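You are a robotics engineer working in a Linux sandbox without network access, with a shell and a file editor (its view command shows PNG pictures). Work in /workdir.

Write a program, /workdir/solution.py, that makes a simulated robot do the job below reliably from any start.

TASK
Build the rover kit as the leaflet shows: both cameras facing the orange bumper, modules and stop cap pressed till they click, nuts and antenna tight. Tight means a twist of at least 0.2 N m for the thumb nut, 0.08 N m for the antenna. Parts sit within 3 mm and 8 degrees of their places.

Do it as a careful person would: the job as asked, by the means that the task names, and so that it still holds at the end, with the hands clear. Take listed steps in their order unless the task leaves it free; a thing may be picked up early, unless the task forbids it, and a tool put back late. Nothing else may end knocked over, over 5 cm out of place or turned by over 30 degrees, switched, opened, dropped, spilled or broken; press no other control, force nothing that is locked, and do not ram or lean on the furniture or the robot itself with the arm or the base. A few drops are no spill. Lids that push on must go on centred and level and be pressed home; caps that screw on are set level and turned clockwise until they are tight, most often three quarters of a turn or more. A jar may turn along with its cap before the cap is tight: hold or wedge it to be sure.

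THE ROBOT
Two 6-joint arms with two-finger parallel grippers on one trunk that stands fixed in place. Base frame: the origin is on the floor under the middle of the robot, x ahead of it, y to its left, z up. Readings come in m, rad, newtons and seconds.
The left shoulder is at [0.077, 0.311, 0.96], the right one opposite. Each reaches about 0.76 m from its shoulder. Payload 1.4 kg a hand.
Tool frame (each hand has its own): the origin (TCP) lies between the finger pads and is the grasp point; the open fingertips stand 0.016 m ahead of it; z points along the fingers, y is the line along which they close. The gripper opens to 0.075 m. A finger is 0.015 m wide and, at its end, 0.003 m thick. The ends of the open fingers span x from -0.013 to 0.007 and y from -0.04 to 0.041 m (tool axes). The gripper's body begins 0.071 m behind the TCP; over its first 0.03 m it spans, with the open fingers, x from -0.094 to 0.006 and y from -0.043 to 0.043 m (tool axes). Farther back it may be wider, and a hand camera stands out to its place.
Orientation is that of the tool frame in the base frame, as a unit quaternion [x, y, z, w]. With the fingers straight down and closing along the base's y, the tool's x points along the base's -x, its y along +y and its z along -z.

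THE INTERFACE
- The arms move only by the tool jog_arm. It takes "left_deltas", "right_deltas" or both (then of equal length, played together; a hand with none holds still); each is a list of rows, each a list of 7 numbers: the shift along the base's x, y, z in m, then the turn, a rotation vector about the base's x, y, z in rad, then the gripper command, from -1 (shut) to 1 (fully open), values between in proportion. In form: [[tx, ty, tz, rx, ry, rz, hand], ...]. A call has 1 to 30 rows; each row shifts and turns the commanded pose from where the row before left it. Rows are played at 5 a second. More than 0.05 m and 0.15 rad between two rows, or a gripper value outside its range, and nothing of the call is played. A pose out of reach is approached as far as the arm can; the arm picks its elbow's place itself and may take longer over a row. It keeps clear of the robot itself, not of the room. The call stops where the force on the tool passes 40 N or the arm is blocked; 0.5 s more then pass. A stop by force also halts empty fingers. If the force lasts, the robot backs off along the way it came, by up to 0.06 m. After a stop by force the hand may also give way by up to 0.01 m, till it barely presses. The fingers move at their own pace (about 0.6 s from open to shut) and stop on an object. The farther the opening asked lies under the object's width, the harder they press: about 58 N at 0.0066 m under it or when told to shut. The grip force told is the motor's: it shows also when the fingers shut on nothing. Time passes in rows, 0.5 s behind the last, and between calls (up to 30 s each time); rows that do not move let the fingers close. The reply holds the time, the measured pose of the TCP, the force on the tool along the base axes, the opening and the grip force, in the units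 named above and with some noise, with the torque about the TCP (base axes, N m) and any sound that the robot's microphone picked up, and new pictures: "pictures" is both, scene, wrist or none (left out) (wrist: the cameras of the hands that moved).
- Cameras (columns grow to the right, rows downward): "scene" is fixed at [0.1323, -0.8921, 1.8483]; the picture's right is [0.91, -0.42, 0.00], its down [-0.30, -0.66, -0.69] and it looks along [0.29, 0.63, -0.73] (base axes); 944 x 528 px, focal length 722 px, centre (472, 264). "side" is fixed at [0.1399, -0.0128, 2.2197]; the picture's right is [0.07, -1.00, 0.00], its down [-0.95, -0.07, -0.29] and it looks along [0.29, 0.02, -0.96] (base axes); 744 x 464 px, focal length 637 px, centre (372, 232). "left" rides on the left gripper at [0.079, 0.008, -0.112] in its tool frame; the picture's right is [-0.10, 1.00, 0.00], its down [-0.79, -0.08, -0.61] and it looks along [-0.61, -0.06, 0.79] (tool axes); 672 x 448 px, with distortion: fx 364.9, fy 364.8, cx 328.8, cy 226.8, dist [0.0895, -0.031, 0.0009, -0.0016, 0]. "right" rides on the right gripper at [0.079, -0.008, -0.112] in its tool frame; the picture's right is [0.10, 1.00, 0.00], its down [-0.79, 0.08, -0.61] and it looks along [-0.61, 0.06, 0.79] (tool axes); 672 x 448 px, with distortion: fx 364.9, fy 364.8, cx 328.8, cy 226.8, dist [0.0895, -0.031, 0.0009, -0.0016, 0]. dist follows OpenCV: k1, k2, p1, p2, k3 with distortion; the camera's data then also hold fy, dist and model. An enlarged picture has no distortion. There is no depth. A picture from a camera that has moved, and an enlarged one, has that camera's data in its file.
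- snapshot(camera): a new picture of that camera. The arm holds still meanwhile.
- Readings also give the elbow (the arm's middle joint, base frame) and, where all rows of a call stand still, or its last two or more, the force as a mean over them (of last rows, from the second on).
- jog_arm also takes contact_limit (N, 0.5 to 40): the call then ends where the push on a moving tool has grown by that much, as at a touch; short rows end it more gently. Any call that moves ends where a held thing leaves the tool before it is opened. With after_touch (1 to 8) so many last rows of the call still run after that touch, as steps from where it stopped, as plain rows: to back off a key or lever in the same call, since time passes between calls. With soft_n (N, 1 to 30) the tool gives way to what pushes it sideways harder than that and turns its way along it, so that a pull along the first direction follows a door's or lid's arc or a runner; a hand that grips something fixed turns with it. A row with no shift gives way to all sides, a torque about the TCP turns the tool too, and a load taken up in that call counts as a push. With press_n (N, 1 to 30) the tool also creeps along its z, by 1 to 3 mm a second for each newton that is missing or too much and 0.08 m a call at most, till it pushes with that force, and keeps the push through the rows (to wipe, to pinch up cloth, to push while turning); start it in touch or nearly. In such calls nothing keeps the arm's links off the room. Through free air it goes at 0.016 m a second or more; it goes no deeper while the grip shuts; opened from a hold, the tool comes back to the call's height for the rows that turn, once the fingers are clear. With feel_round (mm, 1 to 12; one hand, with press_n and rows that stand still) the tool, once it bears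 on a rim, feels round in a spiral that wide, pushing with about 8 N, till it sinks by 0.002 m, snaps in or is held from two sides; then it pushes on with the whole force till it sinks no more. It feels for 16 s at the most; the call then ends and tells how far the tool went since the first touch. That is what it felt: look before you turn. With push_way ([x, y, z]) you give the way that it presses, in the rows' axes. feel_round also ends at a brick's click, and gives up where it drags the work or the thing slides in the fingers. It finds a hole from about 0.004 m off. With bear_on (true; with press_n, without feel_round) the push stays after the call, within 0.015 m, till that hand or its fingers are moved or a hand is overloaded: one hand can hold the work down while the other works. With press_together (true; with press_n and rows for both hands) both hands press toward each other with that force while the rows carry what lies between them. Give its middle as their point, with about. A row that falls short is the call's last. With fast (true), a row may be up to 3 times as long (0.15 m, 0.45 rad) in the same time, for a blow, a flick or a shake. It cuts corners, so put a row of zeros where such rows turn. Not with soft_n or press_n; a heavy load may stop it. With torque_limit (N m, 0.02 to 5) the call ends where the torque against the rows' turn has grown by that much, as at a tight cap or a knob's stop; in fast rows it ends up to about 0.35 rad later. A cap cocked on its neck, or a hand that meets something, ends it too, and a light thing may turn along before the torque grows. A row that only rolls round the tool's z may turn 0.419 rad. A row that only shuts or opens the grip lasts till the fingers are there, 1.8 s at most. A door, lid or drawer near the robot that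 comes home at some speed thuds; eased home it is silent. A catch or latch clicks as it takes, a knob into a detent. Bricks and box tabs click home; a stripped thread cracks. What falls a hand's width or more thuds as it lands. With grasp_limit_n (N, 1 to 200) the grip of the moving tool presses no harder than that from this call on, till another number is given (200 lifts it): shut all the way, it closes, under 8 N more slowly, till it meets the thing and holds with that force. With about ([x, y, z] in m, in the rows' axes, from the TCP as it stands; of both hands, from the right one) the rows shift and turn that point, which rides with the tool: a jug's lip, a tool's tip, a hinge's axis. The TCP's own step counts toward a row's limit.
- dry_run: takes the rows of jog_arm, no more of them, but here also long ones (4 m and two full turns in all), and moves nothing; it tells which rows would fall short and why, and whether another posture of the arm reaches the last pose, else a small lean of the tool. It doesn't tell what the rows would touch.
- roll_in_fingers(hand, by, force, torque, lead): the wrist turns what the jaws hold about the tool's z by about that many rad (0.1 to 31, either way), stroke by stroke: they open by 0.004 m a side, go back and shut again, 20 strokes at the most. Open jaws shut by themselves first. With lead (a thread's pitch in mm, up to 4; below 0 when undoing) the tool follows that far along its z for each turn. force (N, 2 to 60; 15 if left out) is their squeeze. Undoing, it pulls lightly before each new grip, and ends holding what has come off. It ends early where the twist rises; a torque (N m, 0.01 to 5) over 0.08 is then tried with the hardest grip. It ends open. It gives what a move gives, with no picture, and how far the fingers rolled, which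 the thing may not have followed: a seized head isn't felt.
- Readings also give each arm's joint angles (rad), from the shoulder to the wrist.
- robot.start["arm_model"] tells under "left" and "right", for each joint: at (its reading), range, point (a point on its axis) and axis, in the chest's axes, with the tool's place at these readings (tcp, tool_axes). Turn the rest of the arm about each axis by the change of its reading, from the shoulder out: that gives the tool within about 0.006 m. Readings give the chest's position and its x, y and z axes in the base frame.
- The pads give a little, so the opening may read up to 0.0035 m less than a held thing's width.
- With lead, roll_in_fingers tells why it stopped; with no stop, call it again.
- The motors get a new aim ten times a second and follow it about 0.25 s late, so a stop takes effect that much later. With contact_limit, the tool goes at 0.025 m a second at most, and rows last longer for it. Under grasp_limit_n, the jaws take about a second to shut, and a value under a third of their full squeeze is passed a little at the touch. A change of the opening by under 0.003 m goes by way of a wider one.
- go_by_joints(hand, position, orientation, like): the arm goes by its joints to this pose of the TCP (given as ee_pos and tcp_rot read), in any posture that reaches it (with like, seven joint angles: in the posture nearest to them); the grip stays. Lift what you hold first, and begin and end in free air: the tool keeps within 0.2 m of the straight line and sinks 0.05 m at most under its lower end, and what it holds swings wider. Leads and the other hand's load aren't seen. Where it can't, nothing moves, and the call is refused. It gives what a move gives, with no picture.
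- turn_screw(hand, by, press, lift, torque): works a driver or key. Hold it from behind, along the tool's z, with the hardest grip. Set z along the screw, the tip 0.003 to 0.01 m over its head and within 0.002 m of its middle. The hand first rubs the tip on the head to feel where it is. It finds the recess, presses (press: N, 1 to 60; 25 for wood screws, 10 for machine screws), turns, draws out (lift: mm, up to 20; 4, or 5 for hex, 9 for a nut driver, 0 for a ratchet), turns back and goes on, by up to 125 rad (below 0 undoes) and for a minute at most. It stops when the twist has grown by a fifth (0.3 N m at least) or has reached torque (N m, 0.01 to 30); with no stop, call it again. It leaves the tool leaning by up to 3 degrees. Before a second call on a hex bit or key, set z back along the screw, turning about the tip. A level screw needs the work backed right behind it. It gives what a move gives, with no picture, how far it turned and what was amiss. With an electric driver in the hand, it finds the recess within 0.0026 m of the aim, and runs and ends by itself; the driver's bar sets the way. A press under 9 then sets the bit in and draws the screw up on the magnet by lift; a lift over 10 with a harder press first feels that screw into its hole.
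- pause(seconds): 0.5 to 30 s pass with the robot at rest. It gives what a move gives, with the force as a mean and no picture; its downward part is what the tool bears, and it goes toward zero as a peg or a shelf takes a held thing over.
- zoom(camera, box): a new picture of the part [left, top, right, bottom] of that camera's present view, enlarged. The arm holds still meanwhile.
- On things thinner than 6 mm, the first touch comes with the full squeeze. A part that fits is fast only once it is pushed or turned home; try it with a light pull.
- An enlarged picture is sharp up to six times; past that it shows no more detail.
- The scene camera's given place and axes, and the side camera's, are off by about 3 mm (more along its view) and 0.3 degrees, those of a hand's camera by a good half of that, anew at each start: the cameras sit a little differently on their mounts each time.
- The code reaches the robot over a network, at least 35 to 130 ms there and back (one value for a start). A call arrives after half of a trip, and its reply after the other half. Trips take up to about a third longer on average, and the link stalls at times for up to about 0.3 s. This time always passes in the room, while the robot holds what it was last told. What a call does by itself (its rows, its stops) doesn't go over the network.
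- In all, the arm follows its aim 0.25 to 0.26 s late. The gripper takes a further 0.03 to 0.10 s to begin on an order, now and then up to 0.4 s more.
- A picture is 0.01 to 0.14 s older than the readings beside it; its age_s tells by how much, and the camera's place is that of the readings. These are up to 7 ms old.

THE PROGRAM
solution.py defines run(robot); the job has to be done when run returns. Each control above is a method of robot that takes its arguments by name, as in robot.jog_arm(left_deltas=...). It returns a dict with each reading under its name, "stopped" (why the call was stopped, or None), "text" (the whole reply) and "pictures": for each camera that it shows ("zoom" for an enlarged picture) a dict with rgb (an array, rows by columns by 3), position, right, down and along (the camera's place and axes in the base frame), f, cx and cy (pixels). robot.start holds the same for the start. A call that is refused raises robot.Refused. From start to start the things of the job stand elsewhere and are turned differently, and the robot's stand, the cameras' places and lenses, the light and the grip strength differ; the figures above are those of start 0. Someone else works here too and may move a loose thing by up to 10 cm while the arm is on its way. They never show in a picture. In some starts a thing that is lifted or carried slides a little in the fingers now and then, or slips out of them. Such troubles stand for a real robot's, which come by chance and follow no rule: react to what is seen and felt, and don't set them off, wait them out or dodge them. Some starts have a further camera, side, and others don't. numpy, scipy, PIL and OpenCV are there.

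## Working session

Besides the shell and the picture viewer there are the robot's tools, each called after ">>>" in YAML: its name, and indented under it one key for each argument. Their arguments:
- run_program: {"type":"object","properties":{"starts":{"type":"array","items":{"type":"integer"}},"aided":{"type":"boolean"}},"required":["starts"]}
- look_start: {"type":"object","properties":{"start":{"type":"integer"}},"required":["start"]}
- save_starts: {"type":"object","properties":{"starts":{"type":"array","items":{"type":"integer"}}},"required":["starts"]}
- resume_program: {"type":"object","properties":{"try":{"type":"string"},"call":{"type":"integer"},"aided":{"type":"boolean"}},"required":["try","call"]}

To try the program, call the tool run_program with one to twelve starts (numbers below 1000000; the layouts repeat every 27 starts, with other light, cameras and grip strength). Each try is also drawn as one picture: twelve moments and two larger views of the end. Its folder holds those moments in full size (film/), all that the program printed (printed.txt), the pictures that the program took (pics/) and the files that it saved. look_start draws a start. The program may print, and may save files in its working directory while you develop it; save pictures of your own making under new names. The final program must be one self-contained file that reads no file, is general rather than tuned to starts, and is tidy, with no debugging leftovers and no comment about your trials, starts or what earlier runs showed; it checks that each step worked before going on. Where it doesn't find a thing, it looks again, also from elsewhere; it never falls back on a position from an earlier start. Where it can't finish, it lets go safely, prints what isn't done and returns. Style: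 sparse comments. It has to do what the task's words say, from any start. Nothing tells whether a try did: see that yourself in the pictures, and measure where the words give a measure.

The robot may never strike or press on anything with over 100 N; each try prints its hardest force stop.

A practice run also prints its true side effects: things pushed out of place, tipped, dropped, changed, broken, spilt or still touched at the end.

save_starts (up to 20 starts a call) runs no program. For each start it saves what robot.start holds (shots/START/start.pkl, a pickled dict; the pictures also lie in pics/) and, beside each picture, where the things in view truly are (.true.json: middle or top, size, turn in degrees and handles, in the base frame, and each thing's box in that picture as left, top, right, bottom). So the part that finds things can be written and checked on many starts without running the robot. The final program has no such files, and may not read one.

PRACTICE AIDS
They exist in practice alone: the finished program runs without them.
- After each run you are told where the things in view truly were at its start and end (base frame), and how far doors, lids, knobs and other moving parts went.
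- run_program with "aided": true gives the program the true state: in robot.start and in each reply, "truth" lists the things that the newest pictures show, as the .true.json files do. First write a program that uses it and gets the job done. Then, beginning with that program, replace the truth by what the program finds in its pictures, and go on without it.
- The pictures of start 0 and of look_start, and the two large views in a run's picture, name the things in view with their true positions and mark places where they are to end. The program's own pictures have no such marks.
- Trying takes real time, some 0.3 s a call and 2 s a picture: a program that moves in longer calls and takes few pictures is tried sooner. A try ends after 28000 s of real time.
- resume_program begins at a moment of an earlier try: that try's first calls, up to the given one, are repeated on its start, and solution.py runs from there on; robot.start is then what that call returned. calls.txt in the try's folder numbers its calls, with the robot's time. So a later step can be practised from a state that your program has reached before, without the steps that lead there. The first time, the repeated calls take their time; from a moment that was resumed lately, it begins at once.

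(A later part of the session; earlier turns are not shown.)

>>> run_program:
  starts: [30,9,14,11,10,4,8,15,13,6,16,7]

```text
start 30: the program ran to its end; ended at 2954 s after 1588 calls; force stops 0; side effects: none; picture: runs/023_start30/film.png
truly, at the start (base frame, m): rover base middle [0.625, 0.051, 0.82], turned -93.0 degrees; short spacer middle [0.467, 0.232, 0.766], turned -89.0 degrees; long spacer middle [0.47, 0.097, 0.773], turned -89.0 degrees; short spacer middle [0.468, 0.187, 0.766], turned -89.0 degrees; long spacer middle [0.471, 0.052, 0.773], turned -89.0 degrees; short spacer middle [0.469, 0.142, 0.766], turned -89.0 degrees; long spacer middle [0.472, 0.007, 0.773], turned -89.0 degrees; plywood deck middle [0.653, 0.268, 0.764], turned -89.0 degrees; top deck middle [0.665, -0.175, 0.767], turned -87.0 degrees; rover battery middle [0.457, 0.317, 0.753], turned -103.0 degrees; rover computer middle [0.63, 0.423, 0.753], turned -74.0 degrees; camera mast middle [0.475, -0.091, 0.799], turned -89.0 degrees; motor driver middle [0.489, 0.416, 0.752], turned -75.0 degrees; stereo camera middle [0.442, -0.197, 0.753], turned -85.0 degrees; thumb nut middle [0.45, -0.287, 0.748], turned 143.0 degrees; thumb nut middle [0.538, -0.323, 0.748], turned -168.0 degrees
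truly, at the end (base frame, m): rover base middle [0.601, 0.032, 0.82], turned -46.0 degrees; short spacer middle [0.657, 0.086, 0.808], turned -49.0 degrees; long spacer middle [0.656, 0.086, 0.856], turned -88.0 degrees; short spacer middle [0.636, -0.037, 0.808], turned -50.0 degrees; long spacer middle [0.636, -0.037, 0.856], turned -77.0 degrees; short spacer middle [0.534, 0.07, 0.808], turned -28.0 degrees; long spacer middle [0.533, 0.07, 0.856], turned -89.0 degrees; plywood deck middle [0.6, 0.032, 0.834], turned -46.0 degrees; top deck middle [0.6, 0.032, 0.892], turned -46.0 degrees; rover battery middle [0.576, 0.007, 0.803], turned -46.0 degrees; rover computer middle [0.615, 0.047, 0.844], turned -46.0 degrees; camera mast middle [0.475, -0.09, 0.799], turned -89.0 degrees; motor driver middle [0.622, 0.053, 0.803], turned -46.0 degrees; stereo camera middle [0.555, -0.012, 0.844], turned -46.0 degrees; thumb nut middle [0.533, 0.069, 0.894], turned 137.0 degrees; thumb nut middle [0.657, 0.086, 0.894], turned -152.0 degrees
   confirm antenna left False at 670 39 893 yaw -73 | v1543:0.11/95 v1544:0.31/117 v1545:0.25/119 v1546:0.16/105 v1547:0.33/116 v1548:0.35/117 v1549:0.10/120 v1550:0.15/115
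1561/2925   confirm antenna right False at 670 39 893 yaw -73 | v1554:0.20/113 v1555:0.13/120 v1556:0.14/119 v1557:0.14/122 v1558:0.12/104 v1559:0.10/116 v1560:0.11/120 v1561:0.11/121
1572/2931   confirm antenna left False at 670 39 893 yaw -73 | v1565:0.10/104 v1566:0.10/112 v1567:0.10/113 v1568:0.09/118 v1569:0.07/118 v1570:0.10/78 v1571:0.21/105 v1572:0.08/118
1586/2944   confirm antenna scene False at 670 39 893 yaw -73 | v1579:0.34/117 v1580:0.28/115 v1581:0.20/118 v1582:0.27/120 v1583:0.29/115 v1584:0.21/103 v1585:0.28/41 v1586:0.13/119
the antenna is not to be seen
1586/2944 FAILED (going on) the antenna could not be fitted
1586/2944 ==== checkpoint 21 mast
1586/2944 TIME GUARD
1586/2944 ==== checkpoint finish
1588/2954 ==== checkpoint end
1588/2954 wall {'jog_arm': 4339, 'pause': 266, 'zoom': 1365} cpu 683

start 9: the program ran to its end; ended at 595 s after 382 calls; force stops 6, the hardest at 40 N; side effects: none; picture: runs/023_start9/film.png
truly, at the start (base frame, m): rover base middle [0.666, 0.035, 0.82], turned -82.0 degrees; short spacer middle [0.496, 0.228, 0.766], turned -91.0 degrees; long spacer middle [0.493, 0.093, 0.773], turned -91.0 degrees; short spacer middle [0.495, 0.183, 0.766], turned -91.0 degrees; long spacer middle [0.492, 0.048, 0.773], turned -91.0 degrees; short spacer middle [0.494, 0.138, 0.766], turned -91.0 degrees; long spacer middle [0.49, 0.003, 0.773], turned -91.0 degrees; plywood deck middle [0.673, 0.265, 0.764], turned -97.0 degrees; top deck middle [0.681, -0.201, 0.767], turned -93.0 degrees; rover battery middle [0.455, 0.355, 0.753], turned -62.0 degrees; rover computer middle [0.69, 0.438, 0.753], turned -85.0 degrees; camera mast middle [0.488, -0.095, 0.799], turned -91.0 degrees; motor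 driver middle [0.531, 0.308, 0.752], turned -97.0 degrees; stereo camera middle [0.474, -0.239, 0.753], turned -82.0 degrees; thumb nut middle [0.465, -0.341, 0.748], turned 157.0 degrees; thumb nut middle [0.53, -0.377, 0.748], turned 160.0 degrees
truly, at the end (base frame, m): rover base middle [0.625, 0.031, 0.82], turned -99.0 degrees; short spacer middle [0.702, 0.019, 0.808], turned -55.0 degrees; long spacer middle [0.492, 0.093, 0.773], turned -91.0 degrees; short spacer middle [0.592, -0.039, 0.808], turned -156.0 degrees; long spacer middle [0.484, 0.047, 0.775], turned -91.0 degrees; short spacer middle [0.614, 0.107, 0.808], turned -126.0 degrees; long spacer middle [0.49, 0.003, 0.773], turned -91.0 degrees; plywood deck middle [0.624, 0.031, 0.839], turned -99.0 degrees; top deck middle [0.681, -0.201, 0.767], turned -93.0 degrees; rover battery middle [0.591, 0.036, 0.803], turned -99.0 degrees; rover computer middle [0.69, 0.438, 0.753], turned -85.0 degrees; camera mast middle [0.488, -0.095, 0.799], turned -91.0 degrees; motor driver middle [0.654, 0.026, 0.803], turned -99.0 degrees; stereo camera middle [0.513, 0.038, 0.761], turned -90.0 degrees; thumb nut middle [0.465, -0.341, 0.748], turned 157.0 degrees; thumb nut middle [0.53, -0.377, 0.748], turned 160.0 degrees
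.23/218 v366:0.39/113 v367:0.20/100 v367:0.29/79 v368:0.17/228 v368:0.27/132 v369:0.45/102 v369:0.08/198 v370:0.13/118 v370:0.12/153 v371:0.30/108 v371:0.19/69 v372:0.09/165 v372:0.09/81
382/591   confirm stereo camera left True at 814 375 740 yaw -177 | v376:0.24/194 v376:0.38/108 v377:0.60/95 v377:0.60/172 v378:0.21/171 v378:0.34/102 v379:0.20/177 v379:0.19/123 v380:0.14/70 v380:0.14/70 v381:0.01/63 v381:0.01/63 v382:0.43/181 v382:0.23/237
382/591 PLAN stereo camera 0.10 1.1s
382/591 > RELAY
the stereo camera is out of reach
382/591 PLAN stereo camera 0.10 1.4s
382/591 > RELAY
the stereo camera is out of reach
382/591 PLAN stereo camera 0.10 1.6s
382/591 > RELAY
the stereo camera is out of reach
382/591 PLAN stereo camera 0.10 1.5s
382/591 > RELAY
the stereo camera is out of reach
382/591 PLAN stereo camera 0.10 1.3s
382/591 > RELAY
the stereo camera is out of reach
382/591 FAILED the stereo camera could not be fitted
382/591 wall {'jog_arm': 667, 'pause': 107, 'zoom': 336} cpu 215

start 14: the program ran to its end; ended at 3411 s after 1759 calls; force stops 0; side effects: none; picture: runs/023_start14/film.png
truly, at the start (base frame, m): rover base middle [0.679, 0.043, 0.82], turned -88.0 degrees; short spacer middle [0.481, 0.236, 0.766], turned -86.0 degrees; long spacer middle [0.49, 0.101, 0.773], turned -86.0 degrees; short spacer middle [0.484, 0.191, 0.766], turned -86.0 degrees; long spacer middle [0.493, 0.056, 0.773], turned -86.0 degrees; short spacer middle [0.487, 0.146, 0.766], turned -86.0 degrees; long spacer middle [0.495, 0.011, 0.773], turned -86.0 degrees; plywood deck middle [0.68, 0.276, 0.764], turned -95.0 degrees; top deck middle [0.682, -0.194, 0.767], turned -88.0 degrees; rover battery middle [0.518, 0.333, 0.753], turned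 -77.0 degrees; rover computer middle [0.621, 0.432, 0.753], turned -88.0 degrees; camera mast middle [0.502, -0.087, 0.799], turned -86.0 degrees; motor driver middle [0.467, 0.436, 0.752], turned -123.0 degrees; stereo camera middle [0.452, -0.25, 0.753], turned -64.0 degrees; thumb nut middle [0.44, -0.366, 0.748], turned 160.0 degrees; thumb nut middle [0.508, -0.348, 0.748], turned 143.0 degrees
truly, at the end (base frame, m): rover base middle [0.604, 0.02, 0.82], turned -56.0 degrees; short spacer middle [0.669, 0.064, 0.808], turned -55.0 degrees; long spacer middle [0.668, 0.064, 0.856], turned -94.0 degrees; short spacer middle [0.628, -0.054, 0.808], turned -34.0 degrees; long spacer middle [0.627, -0.054, 0.856], turned -92.0 degrees; short spacer middle [0.544, 0.068, 0.808], turned -38.0 degrees; long spacer middle [0.544, 0.069, 0.856], turned -102.0 degrees; plywood deck middle [0.604, 0.019, 0.834], turned -56.0 degrees; top deck middle [0.604, 0.019, 0.892], turned -56.0 degrees; rover battery middle [0.574, 0.0, 0.803], turned -56.0 degrees; rover computer middle [0.62, 0.031, 0.844], turned -56.0 degrees; camera mast middle [0.502, -0.085, 0.799], turned -86.0 degrees; motor driver middle [0.629, 0.037, 0.803], turned -56.0 degrees; stereo camera middle [0.551, -0.017, 0.844], turned -56.0 degrees; thumb nut middle [0.544, 0.068, 0.894], turned 169.0 degrees; thumb nut middle [0.628, -0.054, 0.894], turned 134.0 degrees
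.15/122
1721/3370   confirm antenna left False at 677 25 890 yaw -100 | v1715:0.28/117 v1716:0.33/108 v1717:0.22/118 v1718:0.21/118 v1719:0.20/119 v1720:0.27/117 v1721:0.17/118
1732/3378   confirm antenna right False at 677 25 890 yaw -100 | v1725:0.25/102 v1726:0.28/50 v1727:0.12/116 v1728:0.09/116 v1729:0.10/118 v1730:0.15/93 v1731:0.25/105 v1732:0.11/119
1743/3386   confirm antenna left False at 677 25 890 yaw -100 | v1736:0.19/120 v1737:0.20/120 v1738:0.18/106 v1739:0.04/96 v1740:0.27/101 v1741:0.00/0 v1742:0.20/120 v1743:0.14/64
1757/3400   confirm antenna scene False at 677 25 890 yaw -100 | v1750:0.13/72 v1751:0.20/79 v1752:0.11/112 v1753:0.10/112 v1754:0.12/112 v1755:0.13/112 v1756:0.13/114 v1757:0.21/81
the antenna is not to be seen
1757/3400 FAILED (going on) the antenna could not be fitted
1757/3400 ==== checkpoint 21 mast
1757/3400 TIME GUARD
1757/3400 ==== checkpoint finish
1759/3410 ==== checkpoint end
1759/3410 wall {'jog_arm': 5432, 'pause': 332, 'zoom': 1530} cpu 782

start 11: the program ran to its end; ended at 451 s after 288 calls; force stops 0; side effects: none; picture: runs/023_start11/film.png
truly, at the start (base frame, m): rover base middle [0.636, 0.031, 0.82], turned -93.0 degrees; short spacer middle [0.455, 0.18, 0.766], turned -86.0 degrees; long spacer middle [0.465, 0.045, 0.773], turned -86.0 degrees; short spacer middle [0.459, 0.135, 0.766], turned -86.0 degrees; long spacer middle [0.468, 0.0, 0.773], turned -86.0 degrees; short spacer middle [0.462, 0.09, 0.766], turned -86.0 degrees; long spacer middle [0.471, -0.045, 0.773], turned -86.0 degrees; plywood deck middle [0.664, 0.258, 0.764], turned -84.0 degrees; top deck middle [0.681, -0.194, 0.767], turned -87.0 degrees; rover battery middle [0.446, 0.277, 0.753], turned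 -94.0 degrees; rover computer middle [0.638, 0.431, 0.753], turned -93.0 degrees; camera mast middle [0.478, -0.142, 0.799], turned -86.0 degrees; motor driver middle [0.531, 0.437, 0.752], turned -116.0 degrees; stereo camera middle [0.535, -0.152, 0.753], turned -87.0 degrees; thumb nut middle [0.483, -0.346, 0.748], turned -173.0 degrees; thumb nut middle [0.56, -0.387, 0.748], turned 167.0 degrees
truly, at the end (base frame, m): rover base middle [0.599, 0.037, 0.82], turned -100.0 degrees; short spacer middle [0.676, 0.024, 0.808], turned -56.0 degrees; long spacer middle [0.465, 0.045, 0.773], turned -86.0 degrees; short spacer middle [0.565, -0.031, 0.808], turned -97.0 degrees; long spacer middle [0.468, 0.0, 0.773], turned -86.0 degrees; short spacer middle [0.591, 0.114, 0.808], turned -77.0 degrees; long spacer middle [0.471, -0.045, 0.773], turned -86.0 degrees; plywood deck middle [0.598, 0.038, 0.839], turned -100.0 degrees; top deck middle [0.681, -0.194, 0.767], turned -87.0 degrees; rover battery middle [0.565, 0.044, 0.803], turned -100.0 degrees; rover computer middle [0.638, 0.431, 0.753], turned -93.0 degrees; camera mast middle [0.478, -0.142, 0.799], turned -86.0 degrees; motor driver middle [0.628, 0.032, 0.803], turned -100.0 degrees; stereo camera middle [0.535, 0.049, 0.84], turned -100.0 degrees; thumb nut middle [0.483, -0.346, 0.748], turned -173.0 degrees; thumb nut middle [0.56, -0.387, 0.748], turned 167.0 degrees
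398 stere 0.79/324 | moved 1.4 0.8 3.8 0.1 -0.7 -0.2 | off -0.1 0.2 1.2 -0.1 -0.3 -0.1
278/431 > TAP
281/444     r move n 3 err -1.0 0.2 0.3 -0.2 0.0 -0.1 w 8.6
282/445     r move n 4 err -2.6 -0.5 -4.9 -0.2 0.7 0.3 push [ 0.  0. -2.] F [-3.2, -2.3, 0.9] M [0.02, -0.06, -0.02] w 8.6
283/446     r move n 3 err -2.6 -1.5 -5.1 -0.5 0.8 0.0 push [ 0  0 -4] F [0.4, -0.1, 2.3] M [-0.01, -0.04, 0.0] w 8.6
284/447    >> jog_arm ['heard: snap'] 
284/447     r move n 3 err -3.9 -2.0 -6.7 -0.6 1.2 -0.0 push [ 0  0 -6] F [-0.1, 0.1, 2.3] M [0.02, -0.07, 0.03] w 8.6
285/448     r move n 2 err 0.9 0.3 2.2 0.1 -0.3 -0.1 push [0 0 0] F [-1.0, -0.2, -0.6] M [0.0, -0.03, 0.0] w 8.6
286/450     r move n 4 err 0.5 0.3 -0.3 0.1 -0.1 -0.0 w 8.6
288/451   track v[288] x3 all 0.55 base 0.67/149 plywo 0.36/400 stere 0.85/133 | moved 1.1 -0.0 -7.5 -0.4 -6.6 0.2 | off 0.8 -0.0 -6.3 -0.5 -6.9 0.2
288/451 FAILED the stereo camera could not be fitted
288/451 wall {'jog_arm': 580, 'pause': 76, 'zoom': 189} cpu 122

start 10: the program ran to its end; ended at 888 s after 543 calls; force stops 0; side effects: none; picture: runs/023_start10/film.png
truly, at the start (base frame, m): rover base middle [0.683, 0.042, 0.82], turned -97.0 degrees; short spacer middle [0.458, 0.201, 0.766], turned -84.0 degrees; long spacer middle [0.472, 0.066, 0.773], turned -84.0 degrees; short spacer middle [0.463, 0.156, 0.766], turned -84.0 degrees; long spacer middle [0.477, 0.022, 0.773], turned -84.0 degrees; short spacer middle [0.468, 0.111, 0.766], turned -84.0 degrees; long spacer middle [0.482, -0.023, 0.773], turned -84.0 degrees; plywood deck middle [0.68, 0.272, 0.764], turned -97.0 degrees; top deck middle [0.692, -0.188, 0.767], turned -99.0 degrees; rover battery middle [0.485, 0.292, 0.753], turned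 -119.0 degrees; rover computer middle [0.661, 0.433, 0.753], turned -86.0 degrees; camera mast middle [0.492, -0.121, 0.799], turned -84.0 degrees; motor driver middle [0.439, 0.377, 0.752], turned -93.0 degrees; stereo camera middle [0.465, -0.253, 0.753], turned -62.0 degrees; thumb nut middle [0.443, -0.346, 0.748], turned 147.0 degrees; thumb nut middle [0.534, -0.305, 0.748], turned -159.0 degrees
truly, at the end (base frame, m): rover base middle [0.609, 0.035, 0.82], turned -99.0 degrees; short spacer middle [0.687, 0.023, 0.808], turned -94.0 degrees; long spacer middle [0.473, 0.066, 0.773], turned -83.0 degrees; short spacer middle [0.576, -0.034, 0.808], turned -116.0 degrees; long spacer middle [0.44, 0.019, 0.755], turned -82.0 degrees; short spacer middle [0.6, 0.112, 0.808], turned -73.0 degrees; long spacer middle [0.482, -0.023, 0.773], turned -84.0 degrees; plywood deck middle [0.609, 0.036, 0.839], turned -99.0 degrees; top deck middle [0.692, -0.188, 0.767], turned -99.0 degrees; rover battery middle [0.575, 0.042, 0.803], turned -99.0 degrees; rover computer middle [0.661, 0.433, 0.753], turned -86.0 degrees; camera mast middle [0.492, -0.121, 0.799], turned -84.0 degrees; motor driver middle [0.639, 0.031, 0.803], turned -100.0 degrees; stereo camera middle [0.497, 0.052, 0.762], turned -100.0 degrees; thumb nut middle [0.443, -0.346, 0.748], turned 147.0 degrees; thumb nut middle [0.534, -0.305, 0.748], turned -159.0 degrees
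:0.01/71 v520:0.01/71 v521:0.01/67 v521:0.01/69 v522:0.35/121 v522:0.20/215
533/872   confirm stereo camera right False at 419 62 740 yaw -84 | v526:0.16/119 v526:0.10/221 v527:0.01/110 v527:0.02/48 v528:0.40/183 v528:0.37/192 v529:0.38/165 v529:0.15/198 v530:0.42/157 v530:0.19/190 v531:0.07/104 v531:0.08/87 v532:0.45/193 v532:0.33/196 v533:0.03/114 v533:0.02/79
543/883   confirm stereo camera left True at 793 253 740 yaw 15 | v537:0.02/65 v537:0.02/62 v538:0.07/64 v538:0.15/126 v539:0.01/122 v539:0.02/128 v540:0.49/215 v540:0.59/184 v541:0.22/91 v541:0.02/57 v542:0.06/172 v542:0.10/82 v543:0.12/140 v543:0.09/81
543/883 PLAN stereo camera 0.10 1.3s
543/883 > RELAY
the stereo camera is out of reach
543/883 PLAN stereo camera 0.10 1.3s
543/883 > RELAY
the stereo camera is out of reach
543/883 PLAN stereo camera 0.10 1.3s
543/883 > RELAY
the stereo camera is out of reach
543/883 FAILED the stereo camera could not be fitted
543/883 wall {'jog_arm': 770, 'pause': 110, 'zoom': 596} cpu 351

start 4: the program ran to its end; ended at 1429 s after 744 calls; force stops 0; side effects: none; picture: runs/023_start4/film.png
truly, at the start (base frame, m): rover base middle [0.638, 0.04, 0.82], turned -91.0 degrees; short spacer middle [0.463, 0.202, 0.766], turned -88.0 degrees; long spacer middle [0.468, 0.067, 0.773], turned -88.0 degrees; short spacer middle [0.465, 0.157, 0.766], turned -88.0 degrees; long spacer middle [0.47, 0.022, 0.773], turned -88.0 degrees; short spacer middle [0.467, 0.112, 0.766], turned -88.0 degrees; long spacer middle [0.472, -0.023, 0.773], turned -88.0 degrees; plywood deck middle [0.633, 0.265, 0.764], turned -90.0 degrees; top deck middle [0.674, -0.203, 0.767], turned -85.0 degrees; rover battery middle [0.473, 0.29, 0.753], turned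 -102.0 degrees; rover computer middle [0.706, 0.431, 0.753], turned -103.0 degrees; camera mast middle [0.476, -0.121, 0.799], turned -88.0 degrees; motor driver middle [0.464, 0.419, 0.752], turned -86.0 degrees; stereo camera middle [0.442, -0.261, 0.753], turned -79.0 degrees; thumb nut middle [0.446, -0.357, 0.748], turned -164.0 degrees; thumb nut middle [0.515, -0.353, 0.748], turned 159.0 degrees
truly, at the end (base frame, m): rover base middle [0.605, 0.037, 0.82], turned -38.0 degrees; short spacer middle [0.654, 0.099, 0.808], turned -38.0 degrees; long spacer middle [0.653, 0.098, 0.856], turned -65.0 degrees; short spacer middle [0.649, -0.026, 0.808], turned -57.0 degrees; long spacer middle [0.649, -0.026, 0.856], turned -66.0 degrees; short spacer middle [0.533, 0.066, 0.808], turned -56.0 degrees; long spacer middle [0.533, 0.066, 0.856], turned -76.0 degrees; plywood deck middle [0.605, 0.038, 0.834], turned -38.0 degrees; top deck middle [0.604, 0.038, 0.892], turned -38.0 degrees; rover battery middle [0.584, 0.01, 0.803], turned -38.0 degrees; rover computer middle [0.618, 0.053, 0.844], turned -38.0 degrees; camera mast middle [0.476, -0.121, 0.799], turned -88.0 degrees; motor driver middle [0.624, 0.061, 0.803], turned -39.0 degrees; stereo camera middle [0.565, -0.013, 0.844], turned -39.0 degrees; thumb nut middle [0.446, -0.357, 0.748], turned -164.0 degrees; thumb nut middle [0.564, -0.44, 0.748], turned 156.0 degrees
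25/1386     l grip w 28.2 0.0
726/1388     l move n 4 err 0.9 0.1 -1.5 -0.0 0.0 0.0 w 28.2
the mast was missed by the fingers
726/1388 > RECOVER
727/1396 > REVIEW
732/1396   track v[732] x1 all 0.74 base 0.76/49 mast 0.67/167 | moved -0.6 0.0 -0.2 -0.3 -0.1 0.3
732/1396   spot mast None True
732/1396 PLAN mast 1.00 left tilt 46 head -88 0.1s
732/1396     route left 0.018 3 4.1s
736/1413   track v[736] x1 all 0.71 mast 0.70/150 | moved 0.7 -2.1 -1.4 0.3 0.1 0.2
737/1415     l move n 3 err 2.0 -0.1 2.1 -0.4 -0.3 0.2 w 28.2
738/1416     l move n 1 err 0.4 -0.2 -0.3 -0.1 -0.3 -0.2 w 28.2
739/1417     l move n 3 err -0.3 -0.0 -0.2 0.0 0.1 -0.1 w 28.2
740/1418     l grip w 20.0 52.8
741/1419     l grip w 28.0 0.1
742/1420     l move n 4 err -0.2 -0.7 0.1 -0.1 0.0 -0.1 w 28.0
the mast was missed by the fingers
742/1420 FAILED (going on) the mast could not be fitted
742/1420 ==== checkpoint finish
744/1429 ==== checkpoint end
744/1429 wall {'jog_arm': 1955, 'pause': 147, 'zoom': 402} cpu 365

start 8: the program ran to its end; ended at 2623 s after 1183 calls; force stops 0; side effects: none; picture: runs/023_start8/film.png
truly, at the start (base frame, m): rover base middle [0.637, 0.044, 0.82], turned -96.0 degrees; short spacer middle [0.48, 0.236, 0.766], turned -89.0 degrees; long spacer middle [0.481, 0.101, 0.773], turned -89.0 degrees; short spacer middle [0.481, 0.191, 0.766], turned -89.0 degrees; long spacer middle [0.482, 0.056, 0.773], turned -89.0 degrees; short spacer middle [0.481, 0.146, 0.766], turned -89.0 degrees; long spacer middle [0.482, 0.011, 0.773], turned -89.0 degrees; plywood deck middle [0.7, 0.274, 0.764], turned -90.0 degrees; top deck middle [0.687, -0.208, 0.767], turned -90.0 degrees; rover battery middle [0.499, 0.324, 0.753], turned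 -88.0 degrees; rover computer middle [0.626, 0.429, 0.753], turned -98.0 degrees; camera mast middle [0.483, -0.087, 0.799], turned -89.0 degrees; motor driver middle [0.533, 0.416, 0.752], turned -119.0 degrees; stereo camera middle [0.472, -0.177, 0.753], turned -76.0 degrees; thumb nut middle [0.504, -0.403, 0.748], turned 175.0 degrees; thumb nut middle [0.443, -0.26, 0.748], turned 178.0 degrees
truly, at the end (base frame, m): rover base middle [0.603, 0.022, 0.82], turned -52.0 degrees; short spacer middle [0.666, 0.069, 0.808], turned -55.0 degrees; long spacer middle [0.665, 0.069, 0.856], turned -86.0 degrees; short spacer middle [0.631, -0.051, 0.808], turned -60.0 degrees; long spacer middle [0.631, -0.05, 0.856], turned -109.0 degrees; short spacer middle [0.541, 0.067, 0.808], turned -75.0 degrees; long spacer middle [0.541, 0.067, 0.856], turned -111.0 degrees; plywood deck middle [0.603, 0.022, 0.834], turned -53.0 degrees; top deck middle [0.603, 0.022, 0.892], turned -53.0 degrees; rover battery middle [0.576, 0.001, 0.803], turned -53.0 degrees; rover computer middle [0.619, 0.033, 0.844], turned -53.0 degrees; camera mast middle [0.482, -0.086, 0.799], turned -89.0 degrees; motor driver middle [0.627, 0.04, 0.803], turned -53.0 degrees; stereo camera middle [0.552, -0.017, 0.844], turned -53.0 degrees; thumb nut middle [0.665, 0.069, 0.894], turned -163.0 degrees; thumb nut middle [0.541, 0.067, 0.894], turned 169.0 degrees
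ked; the commanded pose is now the measured one
1172/2602     l move n 28 err -5.1 -9.8 -2.1 -0.4 0.2 44.0 push [0 0 0] F [-2.1, 2.1, 0.1] M [0.33, 0.42, -0.07] w 15.9
1175/2606   track v[1175] x2 all 0.61 anten 0.76/88 stop  0.47/35 | moved -0.6 -1.1 -0.4 0.0 -0.1 -0.5 | off -1.1 -1.6 3.9 -0.4 -2.2 -0.3
1176/2609     l move n 1 err 1.1 2.0 1.5 0.0 -0.1 0.5 w 29.7
1177/2610     l move n 1 err 0.6 1.3 0.3 0.1 -0.0 0.4 w 29.7
1178/2611     l grip w 15.7 42.3
1179/2614    >> jog_arm [] stopped in row 8 (left hand): the torque grew by the amount asked; the commanded pose is now the measured one
1179/2614     l move n 28 err -4.0 -9.1 0.0 -0.8 -0.2 42.2 push [0 0 0] F [2.4, -1.2, -0.1] M [0.47, 0.74, 0.13] w 15.7
1180/2615     l grip w 30.1 0.1
1181/2617     l move n 4 err 0.2 1.2 -2.8 -0.1 0.2 -0.0 w 30.1
1181/2617 ==== checkpoint 21 mast
1181/2617 TIME GUARD
1181/2617 ==== checkpoint finish
1183/2623 ==== checkpoint end
1183/2623 wall {'jog_arm': 4828, 'pause': 254, 'zoom': 505} cpu 380

start 15: the program ran to its end; ended at 2821 s after 1394 calls; force stops 0; side effects: none; picture: runs/023_start15/film.png
truly, at the start (base frame, m): rover base middle [0.623, 0.053, 0.82], turned -91.0 degrees; short spacer middle [0.448, 0.232, 0.766], turned -86.0 degrees; long spacer middle [0.457, 0.097, 0.773], turned -86.0 degrees; short spacer middle [0.451, 0.187, 0.766], turned -86.0 degrees; long spacer middle [0.46, 0.052, 0.773], turned -86.0 degrees; short spacer middle [0.454, 0.142, 0.766], turned -86.0 degrees; long spacer middle [0.464, 0.007, 0.773], turned -86.0 degrees; plywood deck middle [0.665, 0.271, 0.764], turned -84.0 degrees; top deck middle [0.663, -0.191, 0.767], turned -84.0 degrees; rover battery middle [0.468, 0.329, 0.753], turned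 -74.0 degrees; rover computer middle [0.649, 0.429, 0.753], turned -87.0 degrees; camera mast middle [0.47, -0.09, 0.799], turned -86.0 degrees; motor driver middle [0.483, 0.421, 0.752], turned -67.0 degrees; stereo camera middle [0.474, -0.2, 0.753], turned -82.0 degrees; thumb nut middle [0.583, -0.387, 0.748], turned -177.0 degrees; thumb nut middle [0.501, -0.359, 0.748], turned -163.0 degrees
truly, at the end (base frame, m): rover base middle [0.597, 0.045, 0.82], turned -38.0 degrees; short spacer middle [0.646, 0.106, 0.808], turned -38.0 degrees; long spacer middle [0.645, 0.106, 0.856], turned -78.0 degrees; short spacer middle [0.642, -0.019, 0.808], turned -41.0 degrees; long spacer middle [0.641, -0.019, 0.856], turned -78.0 degrees; short spacer middle [0.525, 0.073, 0.808], turned -21.0 degrees; long spacer middle [0.525, 0.073, 0.856], turned -76.0 degrees; plywood deck middle [0.598, 0.045, 0.834], turned -38.0 degrees; top deck middle [0.597, 0.045, 0.892], turned -38.0 degrees; rover battery middle [0.576, 0.017, 0.803], turned -38.0 degrees; rover computer middle [0.61, 0.06, 0.844], turned -38.0 degrees; camera mast middle [0.585, 0.104, 0.937], turned -38.0 degrees; motor driver middle [0.616, 0.068, 0.803], turned -38.0 degrees; stereo camera middle [0.558, -0.006, 0.844], turned -38.0 degrees; thumb nut middle [0.525, 0.073, 0.894], turned -153.0 degrees; thumb nut middle [0.642, -0.018, 0.894], turned -179.0 degrees
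.01, 0.03] w 8.0
1385/2806     l move n 3 err -1.8 0.9 -1.7 0.1 0.4 0.2 push [ 0  0 -6] F [-0.2, 0.4, 5.2] M [-0.01, 0.0, 0.0] w 8.0
1386/2807     l move n 3 err -0.5 0.7 -3.2 0.0 0.1 0.1 push [ 0  0 -8] F [-0.9, -0.9, 7.9] M [0.0, -0.05, 0.02] w 8.0
1387/2808     l move n 3 err -1.4 1.2 -4.2 0.3 0.5 0.1 push [  0   0 -10] F [-1.3, -0.6, 9.0] M [0.02, -0.05, 0.03] w 8.0
1388/2809     l move n 3 err -2.7 1.8 -5.9 0.6 0.9 0.2 push [  0   0 -13] F [-0.4, -0.6, 11.3] M [0.02, -0.03, 0.04] w 8.0
1389/2810     l move n 2 err 4.2 -2.2 5.5 -0.7 -1.7 -0.1 push [0 0 0] F [-5.3, 2.2, -0.5] M [0.0, 0.01, -0.04] w 8.0
1390/2812     l move n 4 err -0.3 -0.2 0.1 -0.1 -0.3 -0.1 w 8.0
1392/2813   track v[1392] x1 all 0.68 mast 0.68/96 lidar 0.09/46 | moved 0.1 -0.5 -0.2 -0.1 -0.1 0.1 | off 0.3 0.2 0.4 -0.2 -1.3 -0.0
1392/2813 FAILED (going on) the mast could not be fitted
1392/2813 ==== checkpoint finish
1394/2821 ==== checkpoint end
1394/2821 wall {'jog_arm': 4537, 'pause': 253, 'zoom': 792} cpu 516

start 13: the program ran to its end; ended at 2830 s after 1274 calls; force stops 0; side effects: none; picture: runs/023_start13/film.png
truly, at the start (base frame, m): rover base middle [0.623, 0.04, 0.82], turned -86.0 degrees; short spacer middle [0.471, 0.197, 0.766], turned -89.0 degrees; long spacer middle [0.473, 0.062, 0.773], turned -89.0 degrees; short spacer middle [0.471, 0.152, 0.766], turned -89.0 degrees; long spacer middle [0.474, 0.017, 0.773], turned -89.0 degrees; short spacer middle [0.472, 0.107, 0.766], turned -89.0 degrees; long spacer middle [0.475, -0.028, 0.773], turned -89.0 degrees; plywood deck middle [0.711, 0.28, 0.764], turned -89.0 degrees; top deck middle [0.658, -0.197, 0.767], turned -90.0 degrees; rover battery middle [0.494, 0.285, 0.753], turned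 -78.0 degrees; rover computer middle [0.698, 0.433, 0.753], turned -104.0 degrees; camera mast middle [0.477, -0.126, 0.799], turned -89.0 degrees; motor driver middle [0.494, 0.441, 0.752], turned -95.0 degrees; stereo camera middle [0.471, -0.226, 0.753], turned -95.0 degrees; thumb nut middle [0.448, -0.368, 0.748], turned 178.0 degrees; thumb nut middle [0.529, -0.352, 0.748], turned 157.0 degrees
truly, at the end (base frame, m): rover base middle [0.609, 0.035, 0.82], turned -42.0 degrees; short spacer middle [0.661, 0.093, 0.808], turned -41.0 degrees; long spacer middle [0.66, 0.093, 0.856], turned -80.0 degrees; short spacer middle [0.649, -0.031, 0.808], turned -56.0 degrees; long spacer middle [0.648, -0.031, 0.856], turned -80.0 degrees; short spacer middle [0.539, 0.068, 0.808], turned -27.0 degrees; long spacer middle [0.539, 0.068, 0.856], turned -79.0 degrees; plywood deck middle [0.608, 0.035, 0.834], turned -42.0 degrees; top deck middle [0.608, 0.035, 0.892], turned -42.0 degrees; rover battery middle [0.585, 0.009, 0.803], turned -42.0 degrees; rover computer middle [0.621, 0.05, 0.844], turned -42.0 degrees; camera mast middle [0.475, -0.126, 0.799], turned -89.0 degrees; motor driver middle [0.629, 0.057, 0.803], turned -42.0 degrees; stereo camera middle [0.565, -0.012, 0.844], turned -42.0 degrees; thumb nut middle [0.661, 0.093, 0.894], turned -156.0 degrees; thumb nut middle [0.539, 0.068, 0.894], turned 167.0 degrees
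> jog_arm [] stopped in row 3 (left hand): the torque grew by the amount asked; the commanded pose is now the measured one
1264/2813     l move n 28 err -1.3 -4.0 -0.2 -0.3 -0.5 55.1 push [0 0 0] F [-3.6, 2.4, 0.3] M [-0.03, -0.29, -0.06] w 16.0
1267/2815   track v[1267] x1 all 0.72 anten 0.80/35 | moved -0.1 0.1 0.1 -0.0 -0.0 0.0 | off -0.1 0.1 3.8 -0.0 0.1 -0.3
1268/2817     l move n 1 err -0.5 -0.0 -0.6 0.2 0.1 0.1 w 29.9
1269/2818     l grip w 15.7 41.9
1270/2819    >> jog_arm [] stopped in row 3 (left hand): the torque grew by the amount asked; the commanded pose is now the measured one
1270/2819     l move n 28 err -2.6 -4.3 2.0 -0.2 -0.4 55.6 push [0 0 0] F [-1.3, 0.6, 0.1] M [0.15, 0.04, 0.01] w 15.7
1271/2820     l grip w 30.0 0.0
1272/2821     l move n 4 err 0.3 0.0 2.2 -0.1 -0.1 -0.0 w 30.0
1272/2821 ==== checkpoint 21 mast
1272/2821 TIME GUARD
1272/2821 ==== checkpoint finish
1274/2830 ==== checkpoint end
1274/2830 wall {'jog_arm': 5090, 'pause': 255, 'zoom': 512} cpu 407

start 6: the program ran to its end; ended at 2426 s after 1076 calls; force stops 0; side effects: none; picture: runs/023_start6/film.png
truly, at the start (base frame, m): rover base middle [0.644, 0.036, 0.82], turned -87.0 degrees; short spacer middle [0.458, 0.18, 0.766], turned -88.0 degrees; long spacer middle [0.464, 0.045, 0.773], turned -88.0 degrees; short spacer middle [0.46, 0.135, 0.766], turned -88.0 degrees; long spacer middle [0.466, 0.0, 0.773], turned -88.0 degrees; short spacer middle [0.462, 0.09, 0.766], turned -88.0 degrees; long spacer middle [0.468, -0.045, 0.773], turned -88.0 degrees; plywood deck middle [0.668, 0.268, 0.764], turned -90.0 degrees; top deck middle [0.677, -0.186, 0.767], turned -87.0 degrees; rover battery middle [0.53, 0.332, 0.753], turned -104.0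 degrees; rover computer middle [0.69, 0.423, 0.753], turned -117.0 degrees; camera mast middle [0.472, -0.142, 0.799], turned -88.0 degrees; motor driver middle [0.554, 0.431, 0.752], turned -86.0 degrees; stereo camera middle [0.447, -0.234, 0.753], turned -90.0 degrees; thumb nut middle [0.469, -0.389, 0.748], turned -171.0 degrees; thumb nut middle [0.518, -0.339, 0.748], turned -178.0 degrees
truly, at the end (base frame, m): rover base middle [0.596, 0.032, 0.82], turned -48.0 degrees; short spacer middle [0.654, 0.084, 0.808], turned -43.0 degrees; long spacer middle [0.653, 0.085, 0.856], turned -68.0 degrees; short spacer middle [0.629, -0.037, 0.808], turned -22.0 degrees; long spacer middle [0.629, -0.038, 0.856], turned -81.0 degrees; short spacer middle [0.53, 0.072, 0.808], turned -63.0 degrees; long spacer middle [0.53, 0.072, 0.856], turned -103.0 degrees; plywood deck middle [0.596, 0.032, 0.834], turned -48.0 degrees; top deck middle [0.595, 0.032, 0.892], turned -48.0 degrees; rover battery middle [0.57, 0.008, 0.803], turned -47.0 degrees; rover computer middle [0.61, 0.046, 0.844], turned -48.0 degrees; camera mast middle [0.472, -0.141, 0.799], turned -83.0 degrees; motor driver middle [0.618, 0.052, 0.803], turned -47.0 degrees; stereo camera middle [0.549, -0.011, 0.844], turned -48.0 degrees; thumb nut middle [0.654, 0.084, 0.894], turned -148.0 degrees; thumb nut middle [0.53, 0.072, 0.894], turned -165.0 degrees
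 grip w 28.0 0.0
1060/2382     l move n 4 err -1.1 0.3 -0.3 -0.0 -0.1 -0.1 w 28.0
the mast was missed by the fingers
1060/2382 > RECOVER
1061/2389 > REVIEW
1066/2390   track v[1066] x4 all 0.51 base 0.02/20 plywo 0.21/41 top d 0.18/101 mast 0.69/196 stere 0.15/24 lidar 0.22/92 | moved -0.4 0.8 0.7 -0.1 0.2 3.0
1066/2390   spot mast None True
1066/2390 PLAN mast 1.00 left tilt 46 head -83 0.1s
1066/2390     route left 0.018 3 6.1s
1069/2410   track v[1069] x1 all 0.70 mast 0.73/154 | moved -0.1 1.3 0.5 -0.4 -0.1 0.1
1070/2412     l move n 3 err 0.5 0.6 1.5 0.4 -0.1 0.3 w 28.0
1071/2413     l move n 3 err -0.0 -0.3 -0.2 0.0 0.1 -0.1 w 28.0
1072/2414     l grip w 20.1 52.1
1073/2415     l grip w 28.1 0.1
1074/2417     l move n 4 err 1.9 -1.0 -0.3 -0.2 -0.2 -0.1 w 28.1
the mast was missed by the fingers
1074/2417 FAILED (going on) the mast could not be fitted
1074/2417 ==== checkpoint finish
1076/2426 ==== checkpoint end
1076/2426 wall {'jog_arm': 4019, 'pause': 206, 'zoom': 459} cpu 434

start 16: the program ran to its end; ended at 2575 s after 1089 calls; force stops 0; side effects: none; picture: runs/023_start16/film.png
truly, at the start (base frame, m): rover base middle [0.617, 0.028, 0.82], turned -89.0 degrees; short spacer middle [0.473, 0.191, 0.766], turned -92.0 degrees; long spacer middle [0.468, 0.056, 0.773], turned -92.0 degrees; short spacer middle [0.471, 0.146, 0.766], turned -92.0 degrees; long spacer middle [0.467, 0.011, 0.773], turned -92.0 degrees; short spacer middle [0.47, 0.101, 0.766], turned -92.0 degrees; long spacer middle [0.465, -0.034, 0.773], turned -92.0 degrees; plywood deck middle [0.645, 0.26, 0.764], turned -78.0 degrees; top deck middle [0.671, -0.202, 0.767], turned -88.0 degrees; rover battery middle [0.46, 0.29, 0.753], turned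 -87.0 degrees; rover computer middle [0.629, 0.43, 0.753], turned -82.0 degrees; camera mast middle [0.462, -0.132, 0.799], turned -92.0 degrees; motor driver middle [0.462, 0.415, 0.752], turned -67.0 degrees; stereo camera middle [0.433, -0.254, 0.753], turned -91.0 degrees; thumb nut middle [0.527, -0.384, 0.748], turned 158.0 degrees; thumb nut middle [0.525, -0.333, 0.748], turned 165.0 degrees
truly, at the end (base frame, m): rover base middle [0.602, 0.042, 0.82], turned -39.0 degrees; short spacer middle [0.652, 0.102, 0.808], turned -40.0 degrees; long spacer middle [0.651, 0.102, 0.856], turned -79.0 degrees; short spacer middle [0.645, -0.023, 0.808], turned -42.0 degrees; long spacer middle [0.645, -0.022, 0.856], turned -80.0 degrees; short spacer middle [0.531, 0.072, 0.808], turned -60.0 degrees; long spacer middle [0.531, 0.072, 0.856], turned -106.0 degrees; plywood deck middle [0.602, 0.042, 0.834], turned -40.0 degrees; top deck middle [0.601, 0.042, 0.892], turned -40.0 degrees; rover battery middle [0.579, 0.015, 0.803], turned -40.0 degrees; rover computer middle [0.615, 0.056, 0.844], turned -40.0 degrees; camera mast middle [0.461, -0.132, 0.799], turned -91.0 degrees; motor driver middle [0.621, 0.065, 0.803], turned -39.0 degrees; stereo camera middle [0.561, -0.008, 0.844], turned -40.0 degrees; thumb nut middle [0.645, -0.022, 0.894], turned 166.0 degrees; thumb nut middle [0.651, 0.102, 0.894], turned -176.0 degrees
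 l move n 3 err 0.3 0.8 1.4 0.2 -0.0 0.1 w 27.7
1069/2530     l grip w 19.8 56.7
1070/2531     l grip w 28.0 0.1
1071/2533     l move n 4 err 1.4 -1.0 -1.1 -0.3 -0.2 -0.2 w 28.0
the mast was missed by the fingers
1071/2533 > RECOVER
1073/2541 > REVIEW
1078/2542   track v[1078] x1 all 0.69 base 0.63/149 mast 0.72/134 | moved -0.3 -0.5 0.2 0.1 0.0 1.1
1078/2542   spot mast None True
1078/2542 PLAN mast 1.00 left tilt 44 head -92 0.1s
1082/2559   track v[1082] x1 all 0.72 mast 0.75/148 | moved 0.2 0.3 -0.2 -0.2 -0.0 -0.2
1083/2560     l move n 2 err -0.7 0.4 -0.2 0.2 0.0 0.0 w 28.0
1084/2562     l move n 3 err 0.1 0.1 -0.2 0.4 0.1 0.1 w 28.0
1085/2563     l grip w 19.8 57.3
1086/2564     l grip w 27.8 0.0
1087/2566     l move n 4 err 0.6 -0.1 0.5 -0.3 -0.2 -0.0 w 27.8
the mast was missed by the fingers
1087/2566 FAILED (going on) the mast could not be fitted
1087/2566 ==== checkpoint finish
1089/2575 ==== checkpoint end
1089/2575 wall {'jog_arm': 4332, 'pause': 214, 'zoom': 490} cpu 379

start 7: the program ran to its end; ended at 2755 s after 1464 calls; force stops 0; side effects: none; picture: runs/023_start7/film.png
truly, at the start (base frame, m): rover base middle [0.628, 0.05, 0.82], turned -88.0 degrees; short spacer middle [0.459, 0.208, 0.766], turned -89.0 degrees; long spacer middle [0.462, 0.074, 0.773], turned -89.0 degrees; short spacer middle [0.46, 0.163, 0.766], turned -89.0 degrees; long spacer middle [0.463, 0.029, 0.773], turned -89.0 degrees; short spacer middle [0.461, 0.119, 0.766], turned -89.0 degrees; long spacer middle [0.463, -0.016, 0.773], turned -89.0 degrees; plywood deck middle [0.668, 0.268, 0.764], turned -94.0 degrees; top deck middle [0.669, -0.18, 0.767], turned -100.0 degrees; rover battery middle [0.5, 0.301, 0.753], turned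 -74.0 degrees; rover computer middle [0.662, 0.432, 0.753], turned -111.0 degrees; camera mast middle [0.465, -0.114, 0.799], turned -89.0 degrees; motor driver middle [0.555, 0.434, 0.752], turned -63.0 degrees; stereo camera middle [0.473, -0.207, 0.753], turned -105.0 degrees; thumb nut middle [0.432, -0.307, 0.748], turned 179.0 degrees; thumb nut middle [0.665, -0.329, 0.748], turned 160.0 degrees
truly, at the end (base frame, m): rover base middle [0.591, 0.026, 0.82], turned -47.0 degrees; short spacer middle [0.649, 0.079, 0.808], turned -47.0 degrees; long spacer middle [0.648, 0.079, 0.856], turned -87.0 degrees; short spacer middle [0.625, -0.043, 0.808], turned -15.0 degrees; long spacer middle [0.625, -0.043, 0.856], turned -90.0 degrees; short spacer middle [0.525, 0.065, 0.808], turned -30.0 degrees; long spacer middle [0.524, 0.066, 0.856], turned -85.0 degrees; plywood deck middle [0.591, 0.026, 0.834], turned -47.0 degrees; top deck middle [0.591, 0.026, 0.892], turned -47.0 degrees; rover battery middle [0.566, 0.002, 0.803], turned -47.0 degrees; rover computer middle [0.605, 0.04, 0.844], turned -47.0 degrees; camera mast middle [0.465, -0.114, 0.799], turned -89.0 degrees; motor driver middle [0.613, 0.046, 0.803], turned -47.0 degrees; stereo camera middle [0.544, -0.017, 0.844], turned -47.0 degrees; thumb nut middle [0.525, 0.065, 0.894], turned -172.0 degrees; thumb nut middle [0.648, 0.079, 0.894], turned 167.0 degrees
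1416:0.10/120 v1417:0.19/105 v1418:0.11/122 v1419:0.09/100
1427/2720   confirm antenna left False at 655 38 892 yaw -71 | v1423:0.10/120 v1424:0.04/107 v1425:0.03/74 v1426:0.13/119 v1427:0.03/119
1437/2727   confirm antenna right False at 655 38 892 yaw -71 | v1431:0.31/112 v1432:0.16/119 v1433:0.14/119 v1434:0.13/120 v1435:0.15/119 v1436:0.08/120 v1437:0.34/105
1448/2733   confirm antenna left False at 655 38 892 yaw -71 | v1441:0.21/104 v1442:0.19/61 v1443:0.02/47 v1444:0.23/100 v1445:0.19/64 v1446:0.13/90 v1447:0.10/92 v1448:0.26/95
1462/2746   confirm antenna scene False at 655 38 892 yaw -71 | v1455:0.41/80 v1456:0.42/78 v1457:0.30/115 v1458:0.24/89 v1459:0.31/116 v1460:0.28/115 v1461:0.34/116 v1462:0.21/99
the antenna is not to be seen
1462/2746 FAILED (going on) the antenna could not be fitted
1462/2746 ==== checkpoint 21 mast
1462/2746 TIME GUARD
1462/2746 ==== checkpoint finish
1464/2755 ==== checkpoint end
1464/2755 wall {'jog_arm': 4018, 'pause': 241, 'zoom': 1300} cpu 666
```

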